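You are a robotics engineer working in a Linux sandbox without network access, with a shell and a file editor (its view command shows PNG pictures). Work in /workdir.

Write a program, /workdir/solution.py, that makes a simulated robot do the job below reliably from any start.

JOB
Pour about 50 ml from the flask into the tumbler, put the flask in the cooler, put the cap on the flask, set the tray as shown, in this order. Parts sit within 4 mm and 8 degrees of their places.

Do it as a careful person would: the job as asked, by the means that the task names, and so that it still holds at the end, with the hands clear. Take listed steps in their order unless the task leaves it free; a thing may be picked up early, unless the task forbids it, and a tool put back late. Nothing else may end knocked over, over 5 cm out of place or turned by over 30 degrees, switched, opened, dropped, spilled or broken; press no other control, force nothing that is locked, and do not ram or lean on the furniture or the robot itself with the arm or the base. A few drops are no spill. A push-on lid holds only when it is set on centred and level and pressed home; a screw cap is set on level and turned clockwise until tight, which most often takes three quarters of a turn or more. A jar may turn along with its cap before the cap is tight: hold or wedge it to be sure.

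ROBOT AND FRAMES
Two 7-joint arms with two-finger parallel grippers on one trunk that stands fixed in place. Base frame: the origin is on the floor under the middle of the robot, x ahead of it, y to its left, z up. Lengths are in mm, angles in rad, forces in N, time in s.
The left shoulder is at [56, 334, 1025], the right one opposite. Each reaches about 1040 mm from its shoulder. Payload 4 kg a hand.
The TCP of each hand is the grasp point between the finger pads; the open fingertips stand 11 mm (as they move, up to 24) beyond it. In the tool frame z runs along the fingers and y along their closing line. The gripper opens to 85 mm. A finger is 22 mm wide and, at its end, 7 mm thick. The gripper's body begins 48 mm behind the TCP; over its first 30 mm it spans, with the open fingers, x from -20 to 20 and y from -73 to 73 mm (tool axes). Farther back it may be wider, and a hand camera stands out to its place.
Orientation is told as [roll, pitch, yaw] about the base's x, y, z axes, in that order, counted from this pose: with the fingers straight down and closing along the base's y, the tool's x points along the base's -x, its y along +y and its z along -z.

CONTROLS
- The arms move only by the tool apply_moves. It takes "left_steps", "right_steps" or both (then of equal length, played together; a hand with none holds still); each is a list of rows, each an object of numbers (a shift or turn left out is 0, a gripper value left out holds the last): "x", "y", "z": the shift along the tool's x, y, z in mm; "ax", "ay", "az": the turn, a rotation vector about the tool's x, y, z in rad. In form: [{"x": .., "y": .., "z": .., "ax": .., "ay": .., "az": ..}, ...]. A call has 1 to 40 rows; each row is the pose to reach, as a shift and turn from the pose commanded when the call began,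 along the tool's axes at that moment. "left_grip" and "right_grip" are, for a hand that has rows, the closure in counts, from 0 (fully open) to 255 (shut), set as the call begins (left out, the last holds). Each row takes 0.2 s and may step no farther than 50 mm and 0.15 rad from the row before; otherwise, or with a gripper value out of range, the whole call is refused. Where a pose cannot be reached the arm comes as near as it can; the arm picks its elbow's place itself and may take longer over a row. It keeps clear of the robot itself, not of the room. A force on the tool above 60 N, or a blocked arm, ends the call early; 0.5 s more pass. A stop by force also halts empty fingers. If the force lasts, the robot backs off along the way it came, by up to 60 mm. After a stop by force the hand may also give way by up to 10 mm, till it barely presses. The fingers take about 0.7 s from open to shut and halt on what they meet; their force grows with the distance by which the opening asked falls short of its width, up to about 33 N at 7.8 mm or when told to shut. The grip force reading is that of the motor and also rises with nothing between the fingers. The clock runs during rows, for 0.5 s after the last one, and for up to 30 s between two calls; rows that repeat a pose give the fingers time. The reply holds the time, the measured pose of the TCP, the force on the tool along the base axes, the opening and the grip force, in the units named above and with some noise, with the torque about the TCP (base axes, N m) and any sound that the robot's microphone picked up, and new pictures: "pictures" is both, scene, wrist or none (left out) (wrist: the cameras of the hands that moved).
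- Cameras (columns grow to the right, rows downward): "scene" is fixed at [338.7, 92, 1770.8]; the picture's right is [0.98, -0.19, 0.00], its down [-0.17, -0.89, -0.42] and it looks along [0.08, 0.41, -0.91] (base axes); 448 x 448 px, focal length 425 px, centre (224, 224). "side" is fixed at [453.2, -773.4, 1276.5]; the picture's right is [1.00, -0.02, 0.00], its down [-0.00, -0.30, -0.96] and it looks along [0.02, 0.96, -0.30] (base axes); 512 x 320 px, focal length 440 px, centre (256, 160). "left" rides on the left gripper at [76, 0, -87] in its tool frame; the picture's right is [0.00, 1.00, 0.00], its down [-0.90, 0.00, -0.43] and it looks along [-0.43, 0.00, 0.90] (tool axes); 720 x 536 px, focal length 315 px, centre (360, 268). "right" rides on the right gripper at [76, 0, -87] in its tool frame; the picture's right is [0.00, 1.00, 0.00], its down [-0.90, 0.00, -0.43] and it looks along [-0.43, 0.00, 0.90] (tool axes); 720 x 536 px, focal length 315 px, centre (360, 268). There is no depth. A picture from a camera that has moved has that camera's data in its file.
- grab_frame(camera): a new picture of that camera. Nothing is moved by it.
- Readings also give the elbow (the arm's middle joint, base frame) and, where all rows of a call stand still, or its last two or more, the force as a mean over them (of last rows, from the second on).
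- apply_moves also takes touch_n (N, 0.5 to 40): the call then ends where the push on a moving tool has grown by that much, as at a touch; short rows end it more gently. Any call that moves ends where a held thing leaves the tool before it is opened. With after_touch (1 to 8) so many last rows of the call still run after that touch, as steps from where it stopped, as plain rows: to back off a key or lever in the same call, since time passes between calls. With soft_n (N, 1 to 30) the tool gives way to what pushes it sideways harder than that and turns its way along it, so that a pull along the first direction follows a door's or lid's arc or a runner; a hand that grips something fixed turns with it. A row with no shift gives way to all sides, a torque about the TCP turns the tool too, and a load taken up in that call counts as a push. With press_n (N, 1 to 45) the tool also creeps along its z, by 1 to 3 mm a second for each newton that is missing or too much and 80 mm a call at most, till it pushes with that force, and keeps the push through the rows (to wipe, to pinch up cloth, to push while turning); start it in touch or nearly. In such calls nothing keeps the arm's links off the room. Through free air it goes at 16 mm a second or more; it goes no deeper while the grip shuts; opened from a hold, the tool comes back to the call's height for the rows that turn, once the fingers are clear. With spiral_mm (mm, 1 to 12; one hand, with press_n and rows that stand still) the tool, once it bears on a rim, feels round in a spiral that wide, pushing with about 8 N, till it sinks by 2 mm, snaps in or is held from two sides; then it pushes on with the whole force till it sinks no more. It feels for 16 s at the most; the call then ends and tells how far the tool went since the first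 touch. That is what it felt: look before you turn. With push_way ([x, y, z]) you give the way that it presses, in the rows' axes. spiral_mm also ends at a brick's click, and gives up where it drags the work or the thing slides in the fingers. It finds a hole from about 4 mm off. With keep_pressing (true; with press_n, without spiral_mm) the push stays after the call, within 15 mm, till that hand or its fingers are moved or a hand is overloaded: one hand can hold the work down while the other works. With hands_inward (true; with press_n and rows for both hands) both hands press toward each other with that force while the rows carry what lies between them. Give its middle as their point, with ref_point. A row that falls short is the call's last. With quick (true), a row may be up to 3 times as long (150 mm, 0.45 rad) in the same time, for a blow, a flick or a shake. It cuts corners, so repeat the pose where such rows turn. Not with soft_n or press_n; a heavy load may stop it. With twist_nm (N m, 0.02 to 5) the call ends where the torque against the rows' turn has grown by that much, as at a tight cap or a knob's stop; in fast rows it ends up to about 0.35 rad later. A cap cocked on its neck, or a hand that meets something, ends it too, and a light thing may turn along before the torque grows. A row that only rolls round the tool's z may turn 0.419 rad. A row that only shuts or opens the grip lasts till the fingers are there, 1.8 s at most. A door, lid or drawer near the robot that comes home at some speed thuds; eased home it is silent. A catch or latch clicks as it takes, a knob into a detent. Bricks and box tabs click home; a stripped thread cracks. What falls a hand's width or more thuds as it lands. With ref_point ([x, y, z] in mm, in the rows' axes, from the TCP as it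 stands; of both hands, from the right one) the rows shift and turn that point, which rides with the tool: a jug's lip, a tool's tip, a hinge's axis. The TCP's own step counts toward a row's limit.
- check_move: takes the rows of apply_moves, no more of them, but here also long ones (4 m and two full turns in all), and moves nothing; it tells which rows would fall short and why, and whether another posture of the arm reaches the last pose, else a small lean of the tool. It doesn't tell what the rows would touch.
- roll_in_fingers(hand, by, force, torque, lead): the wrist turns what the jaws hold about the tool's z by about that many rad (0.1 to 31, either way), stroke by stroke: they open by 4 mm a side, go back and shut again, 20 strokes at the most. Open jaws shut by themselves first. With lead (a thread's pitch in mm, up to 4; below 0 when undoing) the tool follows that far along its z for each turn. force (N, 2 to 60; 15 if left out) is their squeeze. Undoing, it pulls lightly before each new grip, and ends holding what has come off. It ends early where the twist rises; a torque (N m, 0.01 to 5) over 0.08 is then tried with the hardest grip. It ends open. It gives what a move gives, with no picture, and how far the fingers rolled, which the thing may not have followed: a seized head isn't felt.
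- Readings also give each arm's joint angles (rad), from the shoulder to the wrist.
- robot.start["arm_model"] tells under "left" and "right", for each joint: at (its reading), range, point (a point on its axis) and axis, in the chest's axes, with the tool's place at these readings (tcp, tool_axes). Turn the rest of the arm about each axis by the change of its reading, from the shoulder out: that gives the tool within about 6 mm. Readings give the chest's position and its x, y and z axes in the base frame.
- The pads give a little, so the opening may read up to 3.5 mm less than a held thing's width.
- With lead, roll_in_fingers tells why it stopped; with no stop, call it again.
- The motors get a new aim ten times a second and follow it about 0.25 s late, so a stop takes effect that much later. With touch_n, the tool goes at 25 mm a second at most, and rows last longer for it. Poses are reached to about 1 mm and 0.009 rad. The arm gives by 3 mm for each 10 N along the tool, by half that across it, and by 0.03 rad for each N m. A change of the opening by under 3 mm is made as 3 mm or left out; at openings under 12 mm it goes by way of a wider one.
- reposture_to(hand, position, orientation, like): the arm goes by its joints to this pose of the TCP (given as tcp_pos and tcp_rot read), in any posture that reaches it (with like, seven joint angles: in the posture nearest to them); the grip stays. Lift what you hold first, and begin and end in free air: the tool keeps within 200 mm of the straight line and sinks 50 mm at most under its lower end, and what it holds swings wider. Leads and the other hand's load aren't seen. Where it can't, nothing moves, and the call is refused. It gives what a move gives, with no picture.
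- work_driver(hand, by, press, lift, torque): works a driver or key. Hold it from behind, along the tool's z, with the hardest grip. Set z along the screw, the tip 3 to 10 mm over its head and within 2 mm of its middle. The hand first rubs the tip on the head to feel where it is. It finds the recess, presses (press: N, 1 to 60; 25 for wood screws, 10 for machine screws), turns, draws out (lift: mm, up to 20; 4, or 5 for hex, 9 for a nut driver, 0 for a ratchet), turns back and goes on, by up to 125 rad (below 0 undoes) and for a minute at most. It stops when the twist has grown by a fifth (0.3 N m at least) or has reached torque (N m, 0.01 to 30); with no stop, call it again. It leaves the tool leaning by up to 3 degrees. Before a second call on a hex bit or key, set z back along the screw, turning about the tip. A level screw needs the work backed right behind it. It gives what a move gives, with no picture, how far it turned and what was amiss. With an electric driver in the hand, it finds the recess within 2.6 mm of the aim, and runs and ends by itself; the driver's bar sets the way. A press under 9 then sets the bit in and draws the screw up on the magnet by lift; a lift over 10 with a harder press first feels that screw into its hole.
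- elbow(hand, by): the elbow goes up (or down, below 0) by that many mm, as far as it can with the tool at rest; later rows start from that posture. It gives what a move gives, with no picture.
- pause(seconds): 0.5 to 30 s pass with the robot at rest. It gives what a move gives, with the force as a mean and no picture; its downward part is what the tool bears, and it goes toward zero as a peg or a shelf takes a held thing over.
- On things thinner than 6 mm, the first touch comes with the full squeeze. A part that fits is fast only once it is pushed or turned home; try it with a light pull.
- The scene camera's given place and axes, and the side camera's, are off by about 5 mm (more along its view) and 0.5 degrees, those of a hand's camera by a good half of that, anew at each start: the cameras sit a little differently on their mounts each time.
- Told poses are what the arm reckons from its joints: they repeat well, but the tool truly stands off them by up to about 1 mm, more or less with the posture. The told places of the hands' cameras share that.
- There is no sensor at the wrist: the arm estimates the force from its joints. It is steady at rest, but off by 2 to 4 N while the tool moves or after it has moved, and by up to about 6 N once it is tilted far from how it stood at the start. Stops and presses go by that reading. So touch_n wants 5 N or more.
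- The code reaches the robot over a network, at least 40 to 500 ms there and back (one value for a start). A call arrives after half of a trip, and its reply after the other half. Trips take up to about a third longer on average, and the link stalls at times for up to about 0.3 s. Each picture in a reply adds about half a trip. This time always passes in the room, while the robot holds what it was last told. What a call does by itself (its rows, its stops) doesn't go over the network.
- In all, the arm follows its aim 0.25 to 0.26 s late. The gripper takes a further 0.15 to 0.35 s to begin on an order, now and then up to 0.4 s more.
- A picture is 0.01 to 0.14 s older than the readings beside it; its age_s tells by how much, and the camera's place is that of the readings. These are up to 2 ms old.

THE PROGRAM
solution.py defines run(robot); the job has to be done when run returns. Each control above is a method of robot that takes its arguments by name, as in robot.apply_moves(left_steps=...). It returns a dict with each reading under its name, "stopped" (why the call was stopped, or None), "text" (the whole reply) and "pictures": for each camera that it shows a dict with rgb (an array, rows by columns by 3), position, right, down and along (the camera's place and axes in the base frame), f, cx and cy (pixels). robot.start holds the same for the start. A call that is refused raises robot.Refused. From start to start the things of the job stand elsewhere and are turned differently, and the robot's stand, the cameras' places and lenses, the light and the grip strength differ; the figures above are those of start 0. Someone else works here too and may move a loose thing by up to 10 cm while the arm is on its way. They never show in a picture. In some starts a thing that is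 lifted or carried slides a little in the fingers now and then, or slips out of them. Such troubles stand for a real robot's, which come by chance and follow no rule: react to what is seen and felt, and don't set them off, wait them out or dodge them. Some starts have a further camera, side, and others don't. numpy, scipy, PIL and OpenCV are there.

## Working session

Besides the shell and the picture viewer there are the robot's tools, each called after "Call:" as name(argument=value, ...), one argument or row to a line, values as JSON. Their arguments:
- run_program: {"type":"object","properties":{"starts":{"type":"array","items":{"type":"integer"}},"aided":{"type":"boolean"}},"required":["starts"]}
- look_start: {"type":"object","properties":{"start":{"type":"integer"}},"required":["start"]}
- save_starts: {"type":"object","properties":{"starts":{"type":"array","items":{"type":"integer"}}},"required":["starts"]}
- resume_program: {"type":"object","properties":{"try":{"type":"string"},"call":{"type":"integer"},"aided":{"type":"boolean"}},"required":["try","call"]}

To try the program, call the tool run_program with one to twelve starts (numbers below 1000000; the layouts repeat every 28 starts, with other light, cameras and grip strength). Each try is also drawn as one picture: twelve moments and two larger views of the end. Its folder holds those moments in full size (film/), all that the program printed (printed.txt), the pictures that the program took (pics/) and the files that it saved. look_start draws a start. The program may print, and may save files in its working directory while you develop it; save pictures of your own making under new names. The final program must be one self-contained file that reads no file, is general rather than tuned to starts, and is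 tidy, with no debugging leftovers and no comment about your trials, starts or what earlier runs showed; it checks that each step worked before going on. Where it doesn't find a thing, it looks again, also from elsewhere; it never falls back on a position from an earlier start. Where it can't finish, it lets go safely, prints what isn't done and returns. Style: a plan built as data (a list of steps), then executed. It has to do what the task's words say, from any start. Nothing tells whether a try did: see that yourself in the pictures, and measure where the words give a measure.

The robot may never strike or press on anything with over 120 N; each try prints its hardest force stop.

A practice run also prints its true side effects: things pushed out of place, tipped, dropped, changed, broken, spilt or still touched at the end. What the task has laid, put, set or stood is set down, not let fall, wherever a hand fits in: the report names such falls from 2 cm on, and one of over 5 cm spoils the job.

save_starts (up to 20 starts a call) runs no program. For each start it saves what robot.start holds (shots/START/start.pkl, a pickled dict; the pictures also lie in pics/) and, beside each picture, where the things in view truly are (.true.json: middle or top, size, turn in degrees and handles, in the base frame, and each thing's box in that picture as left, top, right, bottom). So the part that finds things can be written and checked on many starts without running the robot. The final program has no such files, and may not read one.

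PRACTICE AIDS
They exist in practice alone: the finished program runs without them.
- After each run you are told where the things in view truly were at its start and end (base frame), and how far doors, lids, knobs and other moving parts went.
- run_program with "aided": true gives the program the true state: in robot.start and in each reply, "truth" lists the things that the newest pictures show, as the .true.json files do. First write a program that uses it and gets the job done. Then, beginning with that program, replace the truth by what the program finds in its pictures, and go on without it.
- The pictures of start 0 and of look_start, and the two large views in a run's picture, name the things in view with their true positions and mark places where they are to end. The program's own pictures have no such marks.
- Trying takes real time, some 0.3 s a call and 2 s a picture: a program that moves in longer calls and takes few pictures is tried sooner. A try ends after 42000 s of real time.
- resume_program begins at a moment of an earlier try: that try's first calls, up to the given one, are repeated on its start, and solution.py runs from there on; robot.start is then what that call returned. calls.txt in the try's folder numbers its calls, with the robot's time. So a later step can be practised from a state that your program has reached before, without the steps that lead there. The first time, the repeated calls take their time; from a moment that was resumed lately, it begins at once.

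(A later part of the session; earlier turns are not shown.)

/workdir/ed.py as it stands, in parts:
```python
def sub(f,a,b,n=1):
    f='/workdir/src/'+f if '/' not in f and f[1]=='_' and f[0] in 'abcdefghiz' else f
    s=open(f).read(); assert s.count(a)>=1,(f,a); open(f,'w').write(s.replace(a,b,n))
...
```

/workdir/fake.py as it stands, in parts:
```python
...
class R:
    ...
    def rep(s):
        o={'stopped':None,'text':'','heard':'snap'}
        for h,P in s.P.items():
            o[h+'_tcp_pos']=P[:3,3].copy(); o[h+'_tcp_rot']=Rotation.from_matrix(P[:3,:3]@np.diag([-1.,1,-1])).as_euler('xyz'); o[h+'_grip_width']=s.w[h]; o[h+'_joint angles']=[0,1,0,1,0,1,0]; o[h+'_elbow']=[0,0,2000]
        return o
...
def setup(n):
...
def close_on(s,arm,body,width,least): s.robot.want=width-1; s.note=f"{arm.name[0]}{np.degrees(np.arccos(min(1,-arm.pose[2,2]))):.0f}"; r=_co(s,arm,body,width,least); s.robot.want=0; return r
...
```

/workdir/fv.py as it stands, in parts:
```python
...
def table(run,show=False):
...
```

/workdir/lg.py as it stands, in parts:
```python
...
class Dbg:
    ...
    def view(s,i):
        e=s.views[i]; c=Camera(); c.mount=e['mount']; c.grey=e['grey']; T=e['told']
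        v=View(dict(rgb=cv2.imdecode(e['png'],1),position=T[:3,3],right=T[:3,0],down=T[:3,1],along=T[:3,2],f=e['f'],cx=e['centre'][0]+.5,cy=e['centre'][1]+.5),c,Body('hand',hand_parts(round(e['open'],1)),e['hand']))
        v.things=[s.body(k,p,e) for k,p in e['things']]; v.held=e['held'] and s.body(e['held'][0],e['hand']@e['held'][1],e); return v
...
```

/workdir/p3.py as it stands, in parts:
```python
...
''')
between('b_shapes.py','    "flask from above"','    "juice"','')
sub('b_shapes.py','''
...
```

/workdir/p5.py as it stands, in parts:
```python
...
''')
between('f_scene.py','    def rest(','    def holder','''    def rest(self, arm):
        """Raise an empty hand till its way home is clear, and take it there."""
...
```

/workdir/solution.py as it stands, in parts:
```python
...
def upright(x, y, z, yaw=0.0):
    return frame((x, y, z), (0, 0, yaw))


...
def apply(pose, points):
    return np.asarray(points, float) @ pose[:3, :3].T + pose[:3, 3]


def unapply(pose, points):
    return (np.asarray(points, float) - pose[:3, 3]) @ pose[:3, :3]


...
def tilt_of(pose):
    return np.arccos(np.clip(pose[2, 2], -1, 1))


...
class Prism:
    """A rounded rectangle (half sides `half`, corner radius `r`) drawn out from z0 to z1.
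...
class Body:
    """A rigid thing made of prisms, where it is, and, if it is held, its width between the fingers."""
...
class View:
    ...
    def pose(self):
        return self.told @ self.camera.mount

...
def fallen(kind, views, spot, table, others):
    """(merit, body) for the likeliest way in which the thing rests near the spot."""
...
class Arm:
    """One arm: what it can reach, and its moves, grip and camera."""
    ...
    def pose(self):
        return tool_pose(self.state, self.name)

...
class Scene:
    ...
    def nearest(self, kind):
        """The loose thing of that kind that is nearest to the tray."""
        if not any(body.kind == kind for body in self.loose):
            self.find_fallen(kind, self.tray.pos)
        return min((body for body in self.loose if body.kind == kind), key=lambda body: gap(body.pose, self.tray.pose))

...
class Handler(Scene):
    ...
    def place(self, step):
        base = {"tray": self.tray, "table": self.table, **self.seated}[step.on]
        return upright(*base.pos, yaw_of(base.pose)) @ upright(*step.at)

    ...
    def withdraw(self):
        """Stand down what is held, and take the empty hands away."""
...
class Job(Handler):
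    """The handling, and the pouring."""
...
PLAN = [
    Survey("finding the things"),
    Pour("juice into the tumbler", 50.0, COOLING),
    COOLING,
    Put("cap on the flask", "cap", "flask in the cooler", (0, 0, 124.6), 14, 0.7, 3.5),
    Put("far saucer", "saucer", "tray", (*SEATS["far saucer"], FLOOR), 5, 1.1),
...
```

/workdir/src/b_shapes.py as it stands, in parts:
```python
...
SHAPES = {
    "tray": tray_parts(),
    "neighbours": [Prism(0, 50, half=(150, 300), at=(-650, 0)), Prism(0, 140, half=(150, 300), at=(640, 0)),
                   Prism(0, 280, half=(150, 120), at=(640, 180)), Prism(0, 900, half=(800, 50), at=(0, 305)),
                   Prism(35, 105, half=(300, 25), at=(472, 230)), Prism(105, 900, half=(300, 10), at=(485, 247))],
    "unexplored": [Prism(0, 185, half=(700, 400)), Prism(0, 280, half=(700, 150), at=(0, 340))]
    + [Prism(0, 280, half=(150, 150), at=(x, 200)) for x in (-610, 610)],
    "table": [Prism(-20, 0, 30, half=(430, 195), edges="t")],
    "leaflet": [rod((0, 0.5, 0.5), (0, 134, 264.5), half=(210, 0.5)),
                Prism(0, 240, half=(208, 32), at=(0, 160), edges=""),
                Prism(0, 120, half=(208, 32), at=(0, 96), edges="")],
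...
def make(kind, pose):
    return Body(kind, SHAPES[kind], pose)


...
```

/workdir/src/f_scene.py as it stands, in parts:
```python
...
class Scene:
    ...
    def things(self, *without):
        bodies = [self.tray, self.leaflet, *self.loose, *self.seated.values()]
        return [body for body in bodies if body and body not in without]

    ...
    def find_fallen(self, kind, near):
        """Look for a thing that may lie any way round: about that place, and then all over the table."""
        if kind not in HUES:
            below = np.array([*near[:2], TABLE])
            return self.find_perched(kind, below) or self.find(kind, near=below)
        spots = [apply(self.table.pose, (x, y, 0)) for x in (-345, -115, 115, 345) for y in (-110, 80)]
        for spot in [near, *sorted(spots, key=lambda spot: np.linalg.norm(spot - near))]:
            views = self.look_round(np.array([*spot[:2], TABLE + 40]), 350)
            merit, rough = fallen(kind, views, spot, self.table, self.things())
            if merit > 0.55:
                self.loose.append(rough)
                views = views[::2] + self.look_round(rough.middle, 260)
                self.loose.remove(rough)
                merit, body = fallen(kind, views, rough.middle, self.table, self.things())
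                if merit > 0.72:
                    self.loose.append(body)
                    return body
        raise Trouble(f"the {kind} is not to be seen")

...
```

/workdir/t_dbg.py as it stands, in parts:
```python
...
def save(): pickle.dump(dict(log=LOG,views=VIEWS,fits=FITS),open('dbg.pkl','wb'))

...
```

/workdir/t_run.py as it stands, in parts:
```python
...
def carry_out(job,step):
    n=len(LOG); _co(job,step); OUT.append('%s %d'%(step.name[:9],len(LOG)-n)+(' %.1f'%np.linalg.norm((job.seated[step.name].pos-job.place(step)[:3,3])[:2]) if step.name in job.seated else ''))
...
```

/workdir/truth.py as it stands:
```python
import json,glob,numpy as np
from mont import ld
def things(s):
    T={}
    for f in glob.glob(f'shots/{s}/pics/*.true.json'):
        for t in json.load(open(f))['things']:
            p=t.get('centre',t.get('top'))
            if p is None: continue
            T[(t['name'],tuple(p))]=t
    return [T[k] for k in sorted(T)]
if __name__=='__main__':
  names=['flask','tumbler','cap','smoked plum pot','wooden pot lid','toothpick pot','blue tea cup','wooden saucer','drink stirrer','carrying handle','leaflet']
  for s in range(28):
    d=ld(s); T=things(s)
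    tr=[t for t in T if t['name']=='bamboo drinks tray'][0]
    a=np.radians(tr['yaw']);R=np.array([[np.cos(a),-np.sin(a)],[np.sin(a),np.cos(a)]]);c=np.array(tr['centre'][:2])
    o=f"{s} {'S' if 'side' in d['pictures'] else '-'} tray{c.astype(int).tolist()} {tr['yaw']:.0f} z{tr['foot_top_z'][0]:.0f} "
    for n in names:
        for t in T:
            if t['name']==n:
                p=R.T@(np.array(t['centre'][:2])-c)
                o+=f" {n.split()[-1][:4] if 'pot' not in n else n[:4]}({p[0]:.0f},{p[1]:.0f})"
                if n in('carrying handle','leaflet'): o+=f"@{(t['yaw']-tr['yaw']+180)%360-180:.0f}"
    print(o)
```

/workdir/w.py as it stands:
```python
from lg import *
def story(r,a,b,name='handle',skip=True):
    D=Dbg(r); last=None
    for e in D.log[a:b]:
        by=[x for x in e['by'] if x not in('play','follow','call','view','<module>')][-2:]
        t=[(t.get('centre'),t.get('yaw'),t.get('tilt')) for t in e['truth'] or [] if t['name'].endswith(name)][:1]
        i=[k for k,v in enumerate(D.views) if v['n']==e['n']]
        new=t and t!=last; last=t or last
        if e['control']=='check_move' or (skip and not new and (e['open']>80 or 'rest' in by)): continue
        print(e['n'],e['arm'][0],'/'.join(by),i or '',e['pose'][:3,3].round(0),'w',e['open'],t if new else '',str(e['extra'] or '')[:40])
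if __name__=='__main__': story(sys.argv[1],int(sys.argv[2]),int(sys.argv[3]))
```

View /workdir/tmp/v.png

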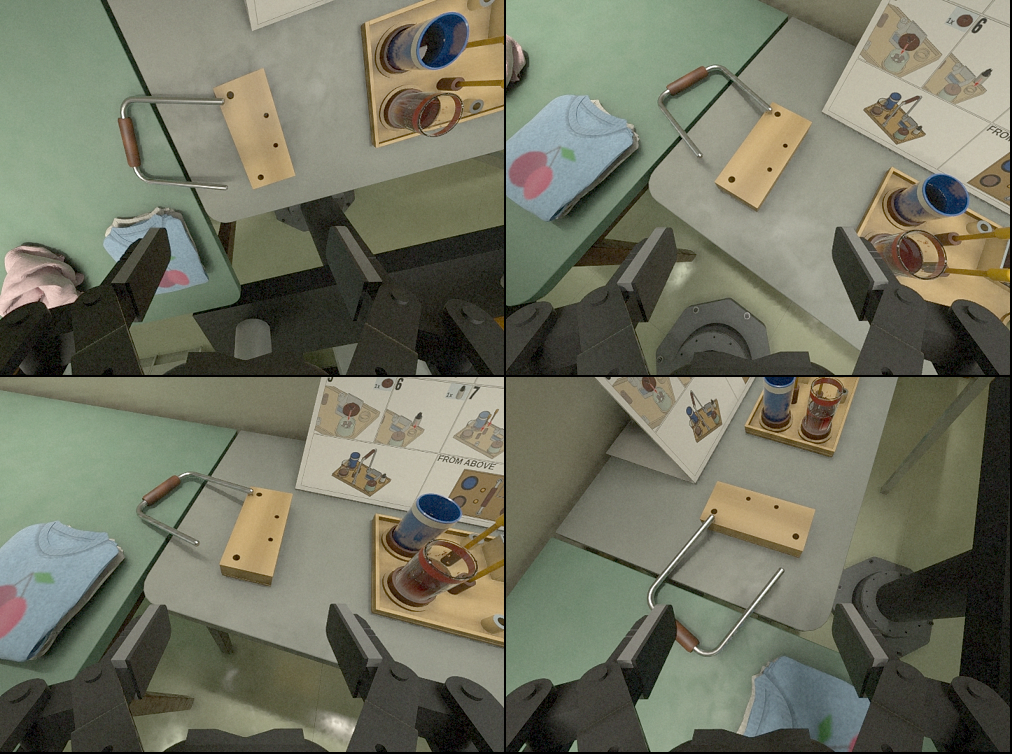

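```bash
cd /workdir; python - <<'E'
from ed import *
sub('b_shapes.py','''[Prism(0, 50, half=(150, 300), at=(-650, 0)), Prism(0, 140''','''[Prism(0, 50, half=(150, 120), at=(-650, -250)), Prism(0, 140''')
sub('b_shapes.py','''    "table": [Prism(-20, 0, 30, half=(430, 195), edges="t")],
''','''    "table": [Prism(-20, 0, 30, half=(430, 195), edges="t")],
    "next table": [Prism(-20, 0, half=(100, 215), at=(-560, 0))],
''')
sub('f_scene.py','''        spots = [apply(self.table.pose, (x, y, 0)) for x in (-345, -115, 115, 345) for y in (-110, 80)]
''','''        tops = Body("tops", SHAPES["table"] + SHAPES["next table"], self.table.pose)
        spots = [apply(self.table.pose, (x, y, 0)) for x in (-520, -345, -115, 115, 345) for y in (-110, 80)]
''')
sub('f_scene.py','fallen(kind, views, spot, self.table, self.things())','fallen(kind, views, spot, tops, self.things())')
sub('f_scene.py','fallen(kind, views, rough.middle, self.table, self.things())','fallen(kind, views, rough.middle, tops, self.things())')
sub('f_scene.py','and then all over the table."""','and then over the table and beside it."""')
E
cat > mkres.py <<'E'
"""mkres.py RUN VIEW: harness that rebuilds the scene as it was known at that view and does the handle step"""
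from lg import *
r,i=sys.argv[1],int(sys.argv[2]); D=Dbg(r); e=D.views[i]; n=int(r.split('start')[1])%28
AM=L(f'shots/{n}/start.pkl')['arm_model']
CS={v['side']:(v['mount'].tolist(),v['grey'].tolist()) for v in D.views[:i+1] if v['grey'] is not None}
TH={k:p.tolist() for k,p in e['things']}
open('t_res.py','w').write(f'''
AM={AM!r}
CS={CS!r}
PS={[TH['tray'],e['table'].tolist(),TH['leaflet'],TH['block']]!r}
def run(robot):
    if 'arm_model' not in robot.start: robot.start['arm_model']=AM
    j=Job(robot); tp,tb,lf,bl=map(np.array,PS)
    j.tray=make('tray',tp); j.table=make('table',tb); j.leaflet=make('leaflet',lf); j.room=make('neighbours',tb); j.loose=[make('block',bl)]; j.level=40
    for s in PLAN[2:-1]: j.seated[s.name]=make(s.kind,j.place(s))
    j.workers=[a for a in j.arms if a.name in CS]; j.source=bl@upright(-18,0,5)
    for a in j.workers: a.camera.mount[:]=CS[a.name][0]; a.camera.grey=np.array(CS[a.name][1],np.float32)
    try:
        j.find_fallen('handle',bl[:3,3]); carry_out(j,PLAN[-1])
    finally: save(); j.withdraw()
''')
E
python mkres.py 037_start14 110; awk 'length>120{print FILENAME": "FNR}' src/*.py; cat src/*.py t_dbg.py t_run.py t_res.py > solution.py; python -c "import solution"
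```

```text
(no output)
```

Call:
resume_program(
  try="037_start14",
  call=433,
  aided=true,
)

```text
start 14: the program ran to its end; ended at 1087 s after 111 calls; force stops 0; side effects: none; picture: runs/038_start14/film.png
truly, at the start (base frame, mm): flask middle [485.0, -458.0, 809.0], turned -57.0 degrees; tumbler middle [500.0, -348.0, 774.0], turned 91.0 degrees; cooler top [616.0, -209.0, 748.0], turned 91.0 degrees; bamboo drinks tray middle [575.0, -158.0, 760.0], turned -89.0 degrees; wooden saucer middle [473.0, 45.0, 748.0], turned -39.0 degrees; wooden saucer middle [531.0, 273.0, 748.0], turned 69.0 degrees; blue tea cup middle [567.0, 39.0, 774.0], turned 5.0 degrees; drink stirrer middle [542.0, 145.0, 799.0], turned -87.0 degrees; drink stirrer middle [590.0, 147.0, 799.0], turned -87.0 degrees; smoked plum pot middle [751.0, -538.0, 758.0], turned 22.0 degrees; toothpick pot middle [718.0, -459.0, 769.0], turned 15.0 degrees; wooden pot lid middle [691.0, -359.0, 755.0], turned 106.0 degrees; carrying handle middle [564.0, 186.0, 833.0], turned -87.0 degrees; drilled block middle [565.0, 168.0, 756.0], turned 3.0 degrees
truly, at the end (base frame, mm): flask middle [615.0, -210.0, 817.0], turned -87.0 degrees; tumbler middle [532.0, -61.0, 794.0], turned 123.0 degrees; cooler top [616.0, -209.0, 748.0], turned 91.0 degrees; bamboo drinks tray middle [575.0, -158.0, 760.0], turned -89.0 degrees; wooden saucer middle [615.0, -58.0, 756.0], turned -37.0 degrees; wooden saucer middle [533.0, -61.0, 756.0], turned -1.0 degrees; blue tea cup middle [614.0, -59.0, 794.0], turned 6.0 degrees; drink stirrer middle [598.0, -120.0, 802.0], turned -116.0 degrees; drink stirrer middle [551.0, -124.0, 802.0], turned -64.0 degrees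; smoked plum pot middle [537.0, -258.0, 766.0], turned 98.0 degrees; toothpick pot middle [625.0, -272.0, 777.0], turned 92.0 degrees; wooden pot lid middle [537.0, -258.0, 793.0], turned 107.0 degrees; carrying handle middle [575.0, -158.0, 836.0], turned 91.0 degrees; handle divider middle [510.0, -645.0, 809.0], turned -90.0 degrees; folded blue t-shirt middle [385.0, 436.0, 770.0], turned -89.0 degrees; scrubbing brush middle [365.0, -670.0, 779.0], turned -90.0 degrees
```

```bash
cd /workdir; python w.py 036_start0 380 392 | cut -c1-150; python - <<'E'
from lg import *
D=Dbg('036_start0'); print([(i,v['n'],v['by'][0]) for i,v in enumerate(D.views) if 378<v['n']<396])
E
```

```text
381 l go/travel  [199. 724. 989.] w 20.8 [([203.0, 722.0, 899.0], -45.0, 0)] 
382 l go/travel  [ 199.  724. 1031.] w 29.6 [([203.0, 710.0, 853.0], -46.0, 8)] 
383 l go/travel  [ 199.  724. 1030.] w 0.0  
384 l empty_hand/grip  [ 199.  724. 1030.] w 0.0  
385 l rise/move  [ 198.  723. 1090.] w 0.0  
[(106, 379, 'take'), (107, 388, 'find_fallen'), (108, 391, 'find_fallen'), (109, 394, 'find_fallen')]
```

```bash
cd /workdir; cat > wl.py <<'E'
from fake import *
from lg import Dbg
r,j=setup(0); D=Dbg('036_start0'); v=D.view(123)
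j.loose=[t for t in v.things if t.kind in('block','handle')]; b=j.nearest('block'); h=j.nearest('handle')
a=j.arms[0]; r.P['left']=v.hand.pose; a.state.update(r.rep()); a.aim=a.pose
_m=Arm.move
def mv(s,g,*x,**k):
    o=_m(s,g,*x,**k); print('feet',unapply(b.pose,apply(s.pose@s.held.pose,[(0,68,0),(0,-68,0)])).round(1).tolist(),'tilt',np.degrees(tilt_of(s.pose@s.held.pose)).round(1)); return o
Arm.move=mv
print(j.close_on(a,h,20.6,.38))
E
python wl.py; cat src/*.py > solution.py; cp solution.py final_039.py; cp -r src src_039; awk 'length>120{print FNR}' solution.py; python -m pyflakes solution.py 2>&1 | head; grep -n "#" solution.py | grep -v -- "-----" ; grep -nE "open\(|pickle|truth" solution.py; python -c "import solution"
```

```text
feet [[-18.4, 68.0, 32.5], [-18.0, -68.0, 32.5]] tilt 0.0
feet [[-18.4, 68.1, 67.5], [-17.9, -67.9, 67.5]] tilt 0.0
True
python3.13: No module named pyflakes
615:# The range of each tone, counted from the table's.
626:# Wood is told from the tray's shadows by its red less that share of its yellow.
639:# What tells each kind: (colour, weight, height, where).
886:    # A hollow face shows all the lines of a flat one and more, so their number counts too.
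1199:# What stands on the table besides the block, the easiest to tell first.
1201:# What stands in the block, and where.
1540:# Where a thing is tried while it lands on its seat's rim, in units of the seat's play.
1544:# How far a held thing may have slid down unseen.
1546:# For a thing that sits well: the least support of its lines, and how far it may seem to stand aside and to lean.
```

Call:
run_program(
  starts=[271,272,273,274,275,277,278,279,280,281,282,283],
)

```text
start 271: the program ran to its end; ended at 662 s after 347 calls; force stops 0; side effects: none; picture: runs/039_start271/film.png
truly, at the start (base frame, mm): flask middle [261.0, -589.0, 809.0], turned 99.0 degrees; tumbler middle [428.0, -331.0, 774.0], turned 56.0 degrees; cooler top [483.0, -532.0, 748.0], turned 47.0 degrees; bamboo drinks tray middle [490.0, -467.0, 760.0], turned -133.0 degrees; wooden saucer middle [743.0, -160.0, 748.0], turned -56.0 degrees; wooden saucer middle [563.0, -245.0, 748.0], turned -16.0 degrees; blue tea cup middle [681.0, -383.0, 774.0], turned -133.0 degrees; drink stirrer middle [721.0, -322.0, 799.0], turned -128.0 degrees; drink stirrer middle [759.0, -351.0, 799.0], turned -128.0 degrees; smoked plum pot middle [290.0, -461.0, 758.0], turned -49.0 degrees; toothpick pot middle [297.0, -764.0, 769.0], turned 15.0 degrees; wooden pot lid middle [360.0, -629.0, 755.0], turned -136.0 degrees; carrying handle middle [764.0, -305.0, 833.0], turned -128.0 degrees; leaflet middle [635.0, -629.0, 873.0], turned -135.0 degrees
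truly, at the end (base frame, mm): flask middle [485.0, -531.0, 817.0], turned 137.0 degrees; tumbler middle [527.0, -367.0, 794.0], turned 59.0 degrees; cooler top [483.0, -532.0, 748.0], turned 47.0 degrees; bamboo drinks tray middle [490.0, -467.0, 760.0], turned -133.0 degrees; wooden saucer middle [527.0, -367.0, 756.0], turned -158.0 degrees; wooden saucer middle [587.0, -423.0, 756.0], turned -29.0 degrees; blue tea cup middle [586.0, -424.0, 794.0], turned -144.0 degrees; drink stirrer middle [531.0, -455.0, 802.0], turned 122.0 degrees; drink stirrer middle [497.0, -424.0, 802.0], turned -148.0 degrees; smoked plum pot middle [392.0, -512.0, 766.0], turned -92.0 degrees; toothpick pot middle [446.0, -583.0, 777.0], turned 137.0 degrees; wooden pot lid middle [392.0, -512.0, 794.0], turned -134.0 degrees; carrying handle middle [490.0, -467.0, 836.0], turned -133.0 degrees; cap middle [485.0, -531.0, 881.0], turned 69.0 degrees; leaflet middle [635.0, -629.0, 873.0], turned -135.0 degrees
The tumbler holds about 50 ml.

start 272: the program ran to its end; ended at 778 s after 401 calls; force stops 0; side effects: none; picture: runs/039_start272/film.png
truly, at the start (base frame, mm): flask middle [533.0, -316.0, 809.0], turned 171.0 degrees; tumbler middle [688.0, -482.0, 774.0], turned -109.0 degrees; cooler top [672.0, -147.0, 748.0], turned 90.0 degrees; bamboo drinks tray middle [631.0, -96.0, 760.0], turned -90.0 degrees; wooden saucer middle [509.0, 139.0, 748.0], turned -14.0 degrees; wooden saucer middle [633.0, 131.0, 748.0], turned -87.0 degrees; blue tea cup middle [804.0, 214.0, 774.0], turned 101.0 degrees; drink stirrer middle [565.0, 247.0, 799.0], turned -100.0 degrees; drink stirrer middle [612.0, 239.0, 799.0], turned -100.0 degrees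; smoked plum pot middle [648.0, -297.0, 758.0], turned 149.0 degrees; toothpick pot middle [501.0, 5.0, 769.0], turned -79.0 degrees; wooden pot lid middle [808.0, -391.0, 755.0], turned -17.0 degrees; carrying handle middle [595.0, 282.0, 833.0], turned -100.0 degrees
truly, at the end (base frame, mm): flask middle [672.0, -147.0, 817.0], turned 91.0 degrees; tumbler middle [589.0, 3.0, 794.0], turned -65.0 degrees; cooler top [672.0, -147.0, 748.0], turned 90.0 degrees; bamboo drinks tray middle [631.0, -96.0, 760.0], turned -90.0 degrees; wooden saucer middle [590.0, 3.0, 756.0], turned -14.0 degrees; wooden saucer middle [672.0, 2.0, 756.0], turned -117.0 degrees; blue tea cup middle [671.0, 3.0, 794.0], turned 86.0 degrees; drink stirrer middle [606.0, -59.0, 802.0], turned -105.0 degrees; drink stirrer middle [655.0, -58.0, 802.0], turned 180.0 degrees; smoked plum pot middle [592.0, -195.0, 766.0], turned -151.0 degrees; toothpick pot middle [680.0, -210.0, 777.0], turned -48.0 degrees; wooden pot lid middle [592.0, -195.0, 794.0], turned 29.0 degrees; carrying handle middle [631.0, -96.0, 836.0], turned -89.0 degrees; handle divider middle [560.0, -595.0, 809.0], turned -90.0 degrees; folded blue t-shirt middle [435.0, 486.0, 770.0], turned -89.0 degrees; scrubbing brush middle [415.0, -620.0, 779.0], turned -90.0 degrees
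The tumbler holds about 50 ml.

start 273: the program ran to its end; ended at 636 s after 363 calls; force stops 0; side effects: none; picture: runs/039_start273/film.png
truly, at the start (base frame, mm): flask middle [629.0, -397.0, 809.0], turned -12.0 degrees; tumbler middle [603.0, -315.0, 774.0], turned -165.0 degrees; cooler top [660.0, -158.0, 748.0], turned 87.0 degrees; bamboo drinks tray middle [622.0, -104.0, 760.0], turned -93.0 degrees; wooden saucer middle [523.0, 95.0, 748.0], turned -97.0 degrees; wooden saucer middle [626.0, 132.0, 748.0], turned 68.0 degrees; blue tea cup middle [784.0, 203.0, 774.0], turned 38.0 degrees; drink stirrer middle [602.0, 224.0, 799.0], turned -91.0 degrees; drink stirrer middle [650.0, 223.0, 799.0], turned -91.0 degrees; smoked plum pot middle [518.0, -387.0, 758.0], turned -107.0 degrees; toothpick pot middle [484.0, -164.0, 769.0], turned -70.0 degrees; wooden pot lid middle [722.0, -443.0, 755.0], turned 95.0 degrees; carrying handle middle [626.0, 263.0, 833.0], turned -91.0 degrees; drilled block middle [626.0, 245.0, 756.0], turned -1.0 degrees
truly, at the end (base frame, mm): flask middle [662.0, -158.0, 817.0], turned -2.0 degrees; tumbler middle [586.0, -5.0, 794.0], turned -137.0 degrees; cooler top [660.0, -158.0, 748.0], turned 87.0 degrees; bamboo drinks tray middle [623.0, -104.0, 760.0], turned -93.0 degrees; wooden saucer middle [667.0, -9.0, 756.0], turned -84.0 degrees; wooden saucer middle [587.0, -5.0, 756.0], turned 35.0 degrees; blue tea cup middle [668.0, -9.0, 794.0], turned 20.0 degrees; drink stirrer middle [600.0, -66.0, 802.0], turned -33.0 degrees; drink stirrer middle [648.0, -69.0, 802.0], turned 177.0 degrees; smoked plum pot middle [578.0, -202.0, 766.0], turned -49.0 degrees; toothpick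 pot middle [664.0, -221.0, 777.0], turned 33.0 degrees; wooden pot lid middle [578.0, -202.0, 793.0], turned 123.0 degrees; carrying handle middle [623.0, -104.0, 836.0], turned -93.0 degrees; handle divider middle [560.0, -595.0, 809.0], turned -90.0 degrees; folded blue t-shirt middle [435.0, 486.0, 770.0], turned -89.0 degrees; scrubbing brush middle [415.0, -620.0, 779.0], turned -90.0 degrees
The tumbler holds about 47 ml.

start 274: the program ran to its end; ended at 684 s after 384 calls; force stops 0; side effects: none; picture: runs/039_start274/film.png
truly, at the start (base frame, mm): flask middle [547.0, -299.0, 809.0], turned -22.0 degrees; tumbler middle [724.0, -480.0, 774.0], turned 96.0 degrees; cooler top [624.0, -140.0, 748.0], turned 97.0 degrees; bamboo drinks tray middle [578.0, -93.0, 760.0], turned -83.0 degrees; wooden saucer middle [719.0, 313.0, 748.0], turned 6.0 degrees; wooden saucer middle [631.0, 124.0, 748.0], turned 131.0 degrees; blue tea cup middle [867.0, 173.0, 774.0], turned -46.0 degrees; drink stirrer middle [591.0, 203.0, 799.0], turned -90.0 degrees; drink stirrer middle [639.0, 203.0, 799.0], turned -90.0 degrees; smoked plum pot middle [541.0, -460.0, 758.0], turned 149.0 degrees; toothpick pot middle [654.0, -336.0, 769.0], turned 106.0 degrees; wooden pot lid middle [788.0, -405.0, 755.0], turned -179.0 degrees; carrying handle middle [615.0, 243.0, 833.0], turned -90.0 degrees
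truly, at the end (base frame, mm): flask middle [627.0, -139.0, 817.0], turned -84.0 degrees; tumbler middle [524.0, -1.0, 794.0], turned 148.0 degrees; cooler top [624.0, -140.0, 748.0], turned 97.0 degrees; bamboo drinks tray middle [578.0, -93.0, 760.0], turned -83.0 degrees; wooden saucer middle [526.0, -1.0, 756.0], turned -47.0 degrees; wooden saucer middle [608.0, 9.0, 756.0], turned 124.0 degrees; blue tea cup middle [609.0, 9.0, 794.0], turned -13.0 degrees; drink stirrer middle [598.0, -54.0, 802.0], turned -38.0 degrees; drink stirrer middle [551.0, -60.0, 802.0], turned -38.0 degrees; smoked plum pot middle [550.0, -198.0, 766.0], turned -125.0 degrees; toothpick pot middle [640.0, -201.0, 777.0], turned 143.0 degrees; wooden pot lid middle [550.0, -198.0, 794.0], turned -112.0 degrees; carrying handle middle [578.0, -93.0, 836.0], turned -83.0 degrees; handle divider middle [560.0, -595.0, 809.0], turned -90.0 degrees; folded blue t-shirt middle [435.0, 486.0, 770.0], turned -89.0 degrees; scrubbing brush middle [415.0, -620.0, 779.0], turned -90.0 degrees
The tumbler holds about 54 ml.

start 275: the program ran to its end; ended at 648 s after 368 calls; force stops 0; side effects: none; picture: runs/039_start275/film.png
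truly, at the start (base frame, mm): flask middle [587.0, -346.0, 809.0], turned -158.0 degrees; tumbler middle [670.0, -407.0, 774.0], turned -99.0 degrees; cooler top [660.0, -177.0, 748.0], turned 91.0 degrees; bamboo drinks tray middle [619.0, -126.0, 760.0], turned -89.0 degrees; wooden saucer middle [570.0, 279.0, 748.0], turned -175.0 degrees; wooden saucer middle [581.0, 75.0, 748.0], turned 6.0 degrees; blue tea cup middle [847.0, 121.0, 774.0], turned -68.0 degrees; drink stirrer middle [631.0, 158.0, 799.0], turned -96.0 degrees; drink stirrer middle [678.0, 153.0, 799.0], turned -96.0 degrees; smoked plum pot middle [818.0, -466.0, 758.0], turned -162.0 degrees; toothpick pot middle [593.0, -418.0, 769.0], turned -66.0 degrees; wooden pot lid middle [673.0, -505.0, 755.0], turned 149.0 degrees; carrying handle middle [659.0, 195.0, 833.0], turned -96.0 degrees
truly, at the end (base frame, mm): flask middle [659.0, -178.0, 817.0], turned 180.0 degrees; tumbler middle [577.0, -30.0, 794.0], turned -68.0 degrees; cooler top [660.0, -177.0, 748.0], turned 91.0 degrees; bamboo drinks tray middle [619.0, -126.0, 760.0], turned -89.0 degrees; wooden saucer middle [578.0, -29.0, 756.0], turned 96.0 degrees; wooden saucer middle [659.0, -29.0, 756.0], turned -8.0 degrees; blue tea cup middle [659.0, -28.0, 794.0], turned -22.0 degrees; drink stirrer middle [643.0, -89.0, 802.0], turned -119.0 degrees; drink stirrer middle [595.0, -90.0, 802.0], turned 166.0 degrees; smoked plum pot middle [582.0, -227.0, 766.0], turned -86.0 degrees; toothpick pot middle [669.0, -240.0, 777.0], turned 9.0 degrees; wooden pot lid middle [582.0, -227.0, 794.0], turned 165.0 degrees; carrying handle middle [619.0, -126.0, 836.0], turned -89.0 degrees; handle divider middle [610.0, -645.0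, 809.0], turned -90.0 degrees; scrubbing brush middle [465.0, -670.0, 779.0], turned -90.0 degrees; folded blue t-shirt middle [485.0, 436.0, 770.0], turned -89.0 degrees
The tumbler holds about 48 ml.

start 277: the program ran to its end; ended at 630 s after 366 calls; force stops 0; side effects: none; picture: runs/039_start277/film.png
truly, at the start (base frame, mm): flask middle [523.0, -396.0, 809.0], turned -103.0 degrees; tumbler middle [568.0, -304.0, 774.0], turned -179.0 degrees; cooler top [647.0, -140.0, 748.0], turned 87.0 degrees; bamboo drinks tray middle [610.0, -86.0, 760.0], turned -93.0 degrees; wooden saucer middle [531.0, 140.0, 748.0], turned 14.0 degrees; wooden saucer middle [636.0, 119.0, 748.0], turned -103.0 degrees; blue tea cup middle [806.0, 175.0, 774.0], turned 115.0 degrees; drink stirrer middle [565.0, 210.0, 799.0], turned -87.0 degrees; drink stirrer middle [613.0, 213.0, 799.0], turned -87.0 degrees; smoked plum pot middle [650.0, -476.0, 758.0], turned 121.0 degrees; toothpick pot middle [752.0, -438.0, 769.0], turned -167.0 degrees; wooden pot lid middle [655.0, -311.0, 755.0], turned 180.0 degrees; carrying handle middle [586.0, 251.0, 833.0], turned -87.0 degrees; drilled block middle [587.0, 233.0, 756.0], turned 3.0 degrees
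truly, at the end (base frame, mm): flask middle [647.0, -140.0, 817.0], turned 177.0 degrees; tumbler middle [572.0, 13.0, 794.0], turned -152.0 degrees; cooler top [647.0, -140.0, 748.0], turned 87.0 degrees; bamboo drinks tray middle [610.0, -86.0, 760.0], turned -93.0 degrees; wooden saucer middle [574.0, 14.0, 756.0], turned 26.0 degrees; wooden saucer middle [656.0, 9.0, 756.0], turned -135.0 degrees; blue tea cup middle [655.0, 10.0, 794.0], turned 96.0 degrees; drink stirrer middle [588.0, -49.0, 802.0], turned -33.0 degrees; drink stirrer middle [636.0, -51.0, 802.0], turned 177.0 degrees; smoked plum pot middle [565.0, -183.0, 766.0], turned -166.0 degrees; toothpick pot middle [652.0, -203.0, 777.0], turned -94.0 degrees; wooden pot lid middle [565.0, -183.0, 794.0], turned 178.0 degrees; carrying handle middle [610.0, -86.0, 836.0], turned -93.0 degrees; handle divider middle [560.0, -595.0, 809.0], turned -90.0 degrees; folded blue t-shirt middle [435.0, 486.0, 770.0], turned -89.0 degrees; scrubbing brush middle [415.0, -620.0, 779.0], turned -90.0 degrees
The tumbler holds about 49 ml.

start 278: the program ran to its end; ended at 695 s after 363 calls; force stops 0; side effects: none; picture: runs/039_start278/film.png
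truly, at the start (base frame, mm): flask middle [504.0, -339.0, 809.0], turned -100.0 degrees; tumbler middle [515.0, -247.0, 774.0], turned -86.0 degrees; cooler top [661.0, -103.0, 748.0], turned 84.0 degrees; bamboo drinks tray middle [627.0, -47.0, 760.0], turned -96.0 degrees; wooden saucer middle [624.0, 169.0, 748.0], turned -58.0 degrees; wooden saucer middle [789.0, 253.0, 748.0], turned 52.0 degrees; blue tea cup middle [646.0, 371.0, 774.0], turned 123.0 degrees; drink stirrer middle [541.0, 256.0, 799.0], turned -90.0 degrees; drink stirrer middle [589.0, 255.0, 799.0], turned -90.0 degrees; smoked plum pot middle [673.0, -276.0, 758.0], turned -112.0 degrees; toothpick pot middle [833.0, -323.0, 769.0], turned -142.0 degrees; wooden pot lid middle [590.0, -412.0, 755.0], turned -4.0 degrees; carrying handle middle [565.0, 296.0, 833.0], turned -90.0 degrees
truly, at the end (base frame, mm): flask middle [662.0, -102.0, 817.0], turned 175.0 degrees; tumbler middle [596.0, 55.0, 794.0], turned -91.0 degrees; cooler top [661.0, -103.0, 748.0], turned 84.0 degrees; bamboo drinks tray middle [627.0, -47.0, 760.0], turned -96.0 degrees; wooden saucer middle [678.0, 47.0, 756.0], turned -94.0 degrees; wooden saucer middle [597.0, 55.0, 756.0], turned 1.0 degrees; blue tea cup middle [678.0, 46.0, 794.0], turned 73.0 degrees; drink stirrer middle [608.0, -8.0, 802.0], turned -36.0 degrees; drink stirrer middle [657.0, -14.0, 802.0], turned 174.0 degrees; smoked plum pot middle [577.0, -142.0, 766.0], turned -58.0 degrees; toothpick pot middle [663.0, -167.0, 777.0], turned -72.0 degrees; wooden pot lid middle [577.0, -142.0, 793.0], turned 36.0 degrees; carrying handle middle [627.0, -47.0, 836.0], turned -96.0 degrees; handle divider middle [560.0, -545.0, 809.0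], turned -90.0 degrees; scrubbing brush middle [415.0, -570.0, 779.0], turned -90.0 degrees; folded blue t-shirt middle [435.0, 536.0, 770.0], turned -89.0 degrees
The tumbler holds about 49 ml.

start 279: the program ran to its end; ended at 619 s after 353 calls; force stops 0; side effects: none; picture: runs/039_start279/film.png
truly, at the start (base frame, mm): flask middle [517.0, -430.0, 809.0], turned 163.0 degrees; tumbler middle [487.0, -321.0, 774.0], turned 9.0 degrees; cooler top [660.0, -147.0, 748.0], turned 90.0 degrees; bamboo drinks tray middle [620.0, -95.0, 760.0], turned -90.0 degrees; wooden saucer middle [554.0, 150.0, 748.0], turned -15.0 degrees; wooden saucer middle [677.0, 138.0, 748.0], turned -168.0 degrees; blue tea cup middle [812.0, 197.0, 774.0], turned -142.0 degrees; drink stirrer middle [588.0, 237.0, 799.0], turned -85.0 degrees; drink stirrer middle [636.0, 241.0, 799.0], turned -85.0 degrees; smoked plum pot middle [580.0, -328.0, 758.0], turned -67.0 degrees; toothpick pot middle [792.0, -363.0, 769.0], turned 73.0 degrees; wooden pot lid middle [652.0, -486.0, 755.0], turned -22.0 degrees; carrying handle middle [609.0, 279.0, 833.0], turned -85.0 degrees; handle divider middle [560.0, -595.0, 809.0], turned -90.0 degrees; scrubbing brush middle [415.0, -620.0, 779.0], turned -90.0 degrees; slotted stand middle [560.0, -595.0, 752.0], turned -90.0 degrees
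truly, at the end (base frame, mm): flask middle [661.0, -147.0, 817.0], turned 90.0 degrees; tumbler middle [579.0, 3.0, 794.0], turned 39.0 degrees; cooler top [660.0, -147.0, 748.0], turned 90.0 degrees; bamboo drinks tray middle [620.0, -95.0, 760.0], turned -90.0 degrees; wooden saucer middle [579.0, 3.0, 756.0], turned -45.0 degrees; wooden saucer middle [661.0, 4.0, 756.0], turned 161.0 degrees; blue tea cup middle [661.0, 4.0, 794.0], turned -157.0 degrees; drink stirrer middle [644.0, -56.0, 802.0], turned -180.0 degrees; drink stirrer middle [598.0, -57.0, 802.0], turned -45.0 degrees; smoked plum pot middle [581.0, -195.0, 766.0], turned -6.0 degrees; toothpick pot middle [668.0, -211.0, 777.0], turned 114.0 degrees; wooden pot lid middle [582.0, -195.0, 794.0], turned -6.0 degrees; carrying handle middle [620.0, -95.0, 836.0], turned -90.0 degrees; handle divider middle [560.0, -595.0, 809.0], turned -90.0 degrees; folded blue t-shirt middle [435.0, 486.0, 770.0], turned -89.0 degrees; scrubbing brush middle [415.0, -620.0, 779.0], turned -90.0 degrees
The tumbler holds about 59 ml.

start 280: the program ran to its end; ended at 608 s after 339 calls; force stops 0; side effects: none; picture: runs/039_start280/film.png
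truly, at the start (base frame, mm): flask middle [547.0, 230.0, 809.0], turned 73.0 degrees; tumbler middle [662.0, 232.0, 774.0], turned -140.0 degrees; cooler top [548.0, 475.0, 748.0], turned 133.0 degrees; bamboo drinks tray middle [483.0, 486.0, 760.0], turned -47.0 degrees; wooden saucer middle [249.0, 579.0, 748.0], turned 128.0 degrees; wooden saucer middle [309.0, 650.0, 748.0], turned 89.0 degrees; blue tea cup middle [444.0, 840.0, 774.0], turned 106.0 degrees; drink stirrer middle [214.0, 678.0, 799.0], turned -45.0 degrees; drink stirrer middle [248.0, 711.0, 799.0], turned -45.0 degrees; smoked plum pot middle [615.0, 304.0, 758.0], turned 141.0 degrees; toothpick pot middle [739.0, 219.0, 769.0], turned 117.0 degrees; wooden pot lid middle [814.0, 419.0, 755.0], turned -99.0 degrees; carrying handle middle [203.0, 723.0, 833.0], turned -45.0 degrees; cap middle [477.0, 299.0, 748.0], turned -175.0 degrees
truly, at the end (base frame, mm): flask middle [546.0, 477.0, 817.0], turned 43.0 degrees; tumbler middle [386.0, 531.0, 794.0], turned -98.0 degrees; cooler top [548.0, 475.0, 748.0], turned 133.0 degrees; bamboo drinks tray middle [483.0, 487.0, 760.0], turned -47.0 degrees; wooden saucer middle [387.0, 531.0, 756.0], turned 79.0 degrees; wooden saucer middle [448.0, 586.0, 756.0], turned 102.0 degrees; blue tea cup middle [446.0, 585.0, 794.0], turned -1.0 degrees; drink stirrer middle [441.0, 497.0, 802.0], turned 28.0 degrees; drink stirrer middle [475.0, 532.0, 802.0], turned 28.0 degrees; smoked plum pot middle [523.0, 385.0, 766.0], turned 93.0 degrees; toothpick pot middle [597.0, 435.0, 777.0], turned -127.0 degrees; wooden pot lid middle [523.0, 385.0, 793.0], turned -85.0 degrees; carrying handle middle [483.0, 487.0, 836.0], turned -48.0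 degrees; cap middle [546.0, 477.0, 881.0], turned -175.0 degrees; leaflet middle [628.0, 635.0, 873.0], turned -45.0 degrees
The tumbler holds about 47 ml.

start 281: the program ran to its end; ended at 649 s after 353 calls; force stops 0; side effects: none; picture: runs/039_start281/film.png
truly, at the start (base frame, mm): flask middle [387.0, -817.0, 809.0], turned 178.0 degrees; tumbler middle [247.0, -573.0, 774.0], turned -6.0 degrees; cooler top [447.0, -539.0, 748.0], turned 43.0 degrees; bamboo drinks tray middle [458.0, -474.0, 760.0], turned -137.0 degrees; wooden saucer middle [731.0, -149.0, 748.0], turned 45.0 degrees; wooden saucer middle [649.0, -374.0, 748.0], turned 130.0 degrees; blue tea cup middle [827.0, -399.0, 774.0], turned -101.0 degrees; drink stirrer middle [640.0, -223.0, 799.0], turned -133.0 degrees; drink stirrer middle [675.0, -255.0, 799.0], turned -133.0 degrees; smoked plum pot middle [346.0, -649.0, 758.0], turned -71.0 degrees; toothpick pot middle [237.0, -737.0, 769.0], turned 54.0 degrees; wooden pot lid middle [293.0, -841.0, 755.0], turned 55.0 degrees; carrying handle middle [684.0, -210.0, 833.0], turned -133.0 degrees; drilled block middle [672.0, -223.0, 756.0], turned -43.0 degrees; folded blue t-shirt middle [757.0, 71.0, 770.0], turned -134.0 degrees; cap middle [144.0, -642.0, 748.0], turned 65.0 degrees
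truly, at the end (base frame, mm): flask middle [448.0, -539.0, 817.0], turned -137.0 degrees; tumbler middle [502.0, -377.0, 794.0], turned 36.0 degrees; cooler top [448.0, -539.0, 748.0], turned 43.0 degrees; bamboo drinks tray middle [458.0, -474.0, 760.0], turned -137.0 degrees; wooden saucer middle [503.0, -377.0, 756.0], turned 28.0 degrees; wooden saucer middle [559.0, -437.0, 756.0], turned 125.0 degrees; blue tea cup middle [558.0, -437.0, 794.0], turned -45.0 degrees; drink stirrer middle [469.0, -431.0, 802.0], turned 118.0 degrees; drink stirrer middle [501.0, -467.0, 802.0], turned -152.0 degrees; smoked plum pot middle [358.0, -513.0, 766.0], turned 17.0 degrees; toothpick pot middle [407.0, -588.0, 777.0], turned 102.0 degrees; wooden pot lid middle [357.0, -513.0, 794.0], turned 67.0 degrees; carrying handle middle [458.0, -474.0, 836.0], turned -137.0 degrees; cap middle [448.0, -539.0, 881.0], turned 106.0 degrees; leaflet middle [629.0, -624.0, 873.0], turned -137.0 degrees
The tumbler holds about 49 ml.

start 282: the program ran to its end; ended at 736 s after 363 calls; force stops 0; side effects: none; picture: runs/039_start282/film.png
truly, at the start (base frame, mm): flask middle [644.0, 246.0, 809.0], turned 130.0 degrees; tumbler middle [757.0, 267.0, 774.0], turned -36.0 degrees; cooler top [486.0, 465.0, 748.0], turned 131.0 degrees; bamboo drinks tray middle [421.0, 479.0, 760.0], turned -49.0 degrees; wooden saucer middle [209.0, 592.0, 748.0], turned 175.0 degrees; wooden saucer middle [291.0, 653.0, 748.0], turned -75.0 degrees; blue tea cup middle [359.0, 712.0, 774.0], turned -43.0 degrees; drink stirrer middle [247.0, 795.0, 799.0], turned -61.0 degrees; drink stirrer middle [289.0, 818.0, 799.0], turned -61.0 degrees; smoked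 plum pot middle [557.0, 329.0, 758.0], turned -55.0 degrees; toothpick pot middle [626.0, 406.0, 769.0], turned -54.0 degrees; wooden pot lid middle [726.0, 406.0, 755.0], turned 19.0 degrees; carrying handle middle [248.0, 841.0, 833.0], turned -61.0 degrees; cap middle [547.0, 225.0, 748.0], turned 18.0 degrees; scrubbing brush middle [661.0, -4.0, 779.0], turned -45.0 degrees; leaflet middle [601.0, 668.0, 873.0], turned -45.0 degrees
truly, at the end (base frame, mm): flask middle [487.0, 466.0, 817.0], turned 130.0 degrees; tumbler middle [325.0, 524.0, 794.0], turned -40.0 degrees; cooler top [486.0, 465.0, 748.0], turned 131.0 degrees; bamboo drinks tray middle [422.0, 479.0, 760.0], turned -49.0 degrees; wooden saucer middle [327.0, 526.0, 756.0], turned 110.0 degrees; wooden saucer middle [388.0, 580.0, 756.0], turned -49.0 degrees; blue tea cup middle [388.0, 579.0, 794.0], turned -48.0 degrees; drink stirrer middle [414.0, 525.0, 802.0], turned -94.0 degrees; drink stirrer middle [379.0, 491.0, 802.0], turned 146.0 degrees; smoked plum pot middle [457.0, 376.0, 766.0], turned -120.0 degrees; toothpick pot middle [533.0, 423.0, 777.0], turned 76.0 degrees; wooden pot lid middle [457.0, 376.0, 793.0], turned 75.0 degrees; carrying handle middle [422.0, 479.0, 836.0], turned -49.0 degrees; cap middle [487.0, 466.0, 881.0], turned 43.0 degrees; leaflet middle [601.0, 668.0, 873.0], turned -45.0 degrees
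The tumbler holds about 51 ml.

start 283: the program ran to its end; ended at 656 s after 359 calls; force stops 0; side effects: none; picture: runs/039_start283/film.png
truly, at the start (base frame, mm): flask middle [617.0, -476.0, 809.0], turned -7.0 degrees; tumbler middle [582.0, -298.0, 774.0], turned -170.0 degrees; cooler top [694.0, -131.0, 748.0], turned 99.0 degrees; bamboo drinks tray middle [647.0, -86.0, 760.0], turned -81.0 degrees; wooden saucer middle [588.0, 129.0, 748.0], turned -98.0 degrees; wooden saucer middle [674.0, 129.0, 748.0], turned 91.0 degrees; blue tea cup middle [876.0, 193.0, 774.0], turned 66.0 degrees; drink stirrer middle [642.0, 208.0, 799.0], turned -88.0 degrees; drink stirrer middle [690.0, 210.0, 799.0], turned -88.0 degrees; smoked plum pot middle [642.0, -385.0, 758.0], turned 129.0 degrees; toothpick pot middle [699.0, -286.0, 769.0], turned 66.0 degrees; wooden pot lid middle [821.0, -423.0, 755.0], turned 101.0 degrees; carrying handle middle [665.0, 249.0, 833.0], turned -88.0 degrees; handle divider middle [610.0, -595.0, 809.0], turned -90.0 degrees; scrubbing brush middle [465.0, -620.0, 779.0], turned -90.0 degrees; slotted stand middle [610.0, -595.0, 752.0], turned -90.0 degrees
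truly, at the end (base frame, mm): flask middle [692.0, -133.0, 817.0], turned 10.0 degrees; tumbler middle [591.0, 5.0, 794.0], turned -132.0 degrees; cooler top [694.0, -131.0, 748.0], turned 99.0 degrees; bamboo drinks tray middle [647.0, -86.0, 760.0], turned -81.0 degrees; wooden saucer middle [592.0, 4.0, 756.0], turned -118.0 degrees; wooden saucer middle [673.0, 16.0, 756.0], turned 25.0 degrees; blue tea cup middle [673.0, 17.0, 794.0], turned 105.0 degrees; drink stirrer middle [664.0, -46.0, 802.0], turned 173.0 degrees; drink stirrer middle [618.0, -53.0, 802.0], turned 174.0 degrees; smoked plum pot middle [621.0, -190.0, 766.0], turned -162.0 degrees; toothpick pot middle [712.0, -192.0, 777.0], turned 127.0 degrees; wooden pot lid middle [621.0, -190.0, 793.0], turned 80.0 degrees; carrying handle middle [647.0, -86.0, 836.0], turned -81.0 degrees; scrubbing brush middle [465.0, -620.0, 779.0], turned -90.0 degrees; folded blue t-shirt middle [485.0, 486.0, 770.0], turned -89.0 degrees; handle divider middle [610.0, -595.0, 809.0], turned -90.0 degrees
The tumbler holds about 47 ml.
```

```bash
cd /workdir; cmp solution.py final_039.py && echo same; cat caps.py; python caps.py 039; ls runs/039_start279 runs/039_start279/film; ls runs/039_start279/pics | head -40 | tr '\n' ' '; cat dips.py | head -40
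```

```text
same
from dev import *
import sys
ims=[]
for r in sorted(glob.glob(f'runs/{sys.argv[1]}_*')):
    F=sorted(glob.glob(r+'/pics/*_[lr]*.png'))
    im=cv2.imread(r+'/film.png')[...,::-1]; 
    im=cv2.imread(sorted(glob.glob(r+'/film/*.png'))[-1])[...,::-1]; print(im.shape,end=' ')
    im=cv2.resize(enh(im.copy()),(440,440),interpolation=cv2.INTER_CUBIC)[40:400,50:390].copy(); cv2.putText(im,r[-3:],(3,15),0,.6,(255,255,0),2); ims.append(im)
grid(ims,4)
(400, 640, 3) (400, 640, 3) (400, 640, 3) (400, 640, 3) (400, 640, 3) (400, 640, 3) (400, 640, 3) (400, 640, 3) (400, 640, 3) (400, 640, 3) (400, 640, 3) (400, 640, 3) runs/039_start279:
calls.txt
film
film.png
pics
printed.txt
solution.py

runs/039_start279/film:
00_0s.png
01_33s.png
02_60s.png
03_98s.png
04_133s.png
05_178s.png
06_221s.png
07_277s.png
08_346s.png
09_408s.png
10_506s.png
11_619s.png
000_left.json 000_left.png 000_right.json 000_right.png 000_scene.json 000_scene.png 000_side.json 000_side.png 010_left.json 010_left.png 014_left.json 014_left.png 017_left.json 017_left.png 021_left.json 021_left.png 024_left.json 024_left.png 032_right.json 032_right.png 035_right.json 035_right.png 039_right.json 039_right.png 042_right.json 042_right.png 046_right.json 046_right.png 050_right.json 050_right.png 056_right.json 056_right.png 072_right.json 072_right.png 078_right.json 078_right.png 083_right.json 083_right.png 090_right.json 090_right.png from pv import *
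from multiprocessing import Pool
def truth(n):
    T={}
    for f in glob.glob(f'shots/{n%28}/pics/*.true.json'):
        for t in json.load(open(f))['things']: T[t['name']]=t
    return T
def one(run):
    T=truth(int(run.split('start')[1])); t=T['bamboo drinks tray']
    V=pics(run,50); K=list(V); V={k:V[k] for k in K[:40]}
    tray,s=calib(V,make('tray',upright(*t['centre'][:2],740,np.radians(t['yaw']))))
    K=list(V); seq=[]
    for a,b in zip(K,K[1:]):
        if gap(V[a].told,V[b].told)<8 and V[a].hand.pose[2,3]>870 and b-a>=6: seq+=[a,b]
    seq=sorted(set(seq)); out=[]; body=None
    if not seq: return run,'none'
    for k in seq[:6]:
        v=V[k]
        if body is None:
            c=candidates('tumbler',[v],upright(*v.eye[:2],740),(170,170),[])
            p=np.array(T['tumbler']['centre'][:2]); body=make('tumbler',upright(*p,740))
            b1,s1=fit(body,[v],(2.5,2.5,.4,0,0,0),reach=8.)
            if s1<.45 and c: body=c[0][2]
        body,s=fit(body,[v],(2.5,2.5,.4,0,0,0),reach=8.); out.append('%d:%.0f(%.2f)'%(k,juice_in(body,v),s))
    return run,' '.join(out),[l for l in open(f'runs/{run}/printed.txt') if 'holds' in l]
if __name__=='__main__':
    R=sorted(os.path.basename(r) for p in sys.argv[1:] for r in glob.glob(f'runs/{p}_*'))
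    with Pool(4) as P:
        for o in P.imap(one,R): print(*o,flush=True)
```

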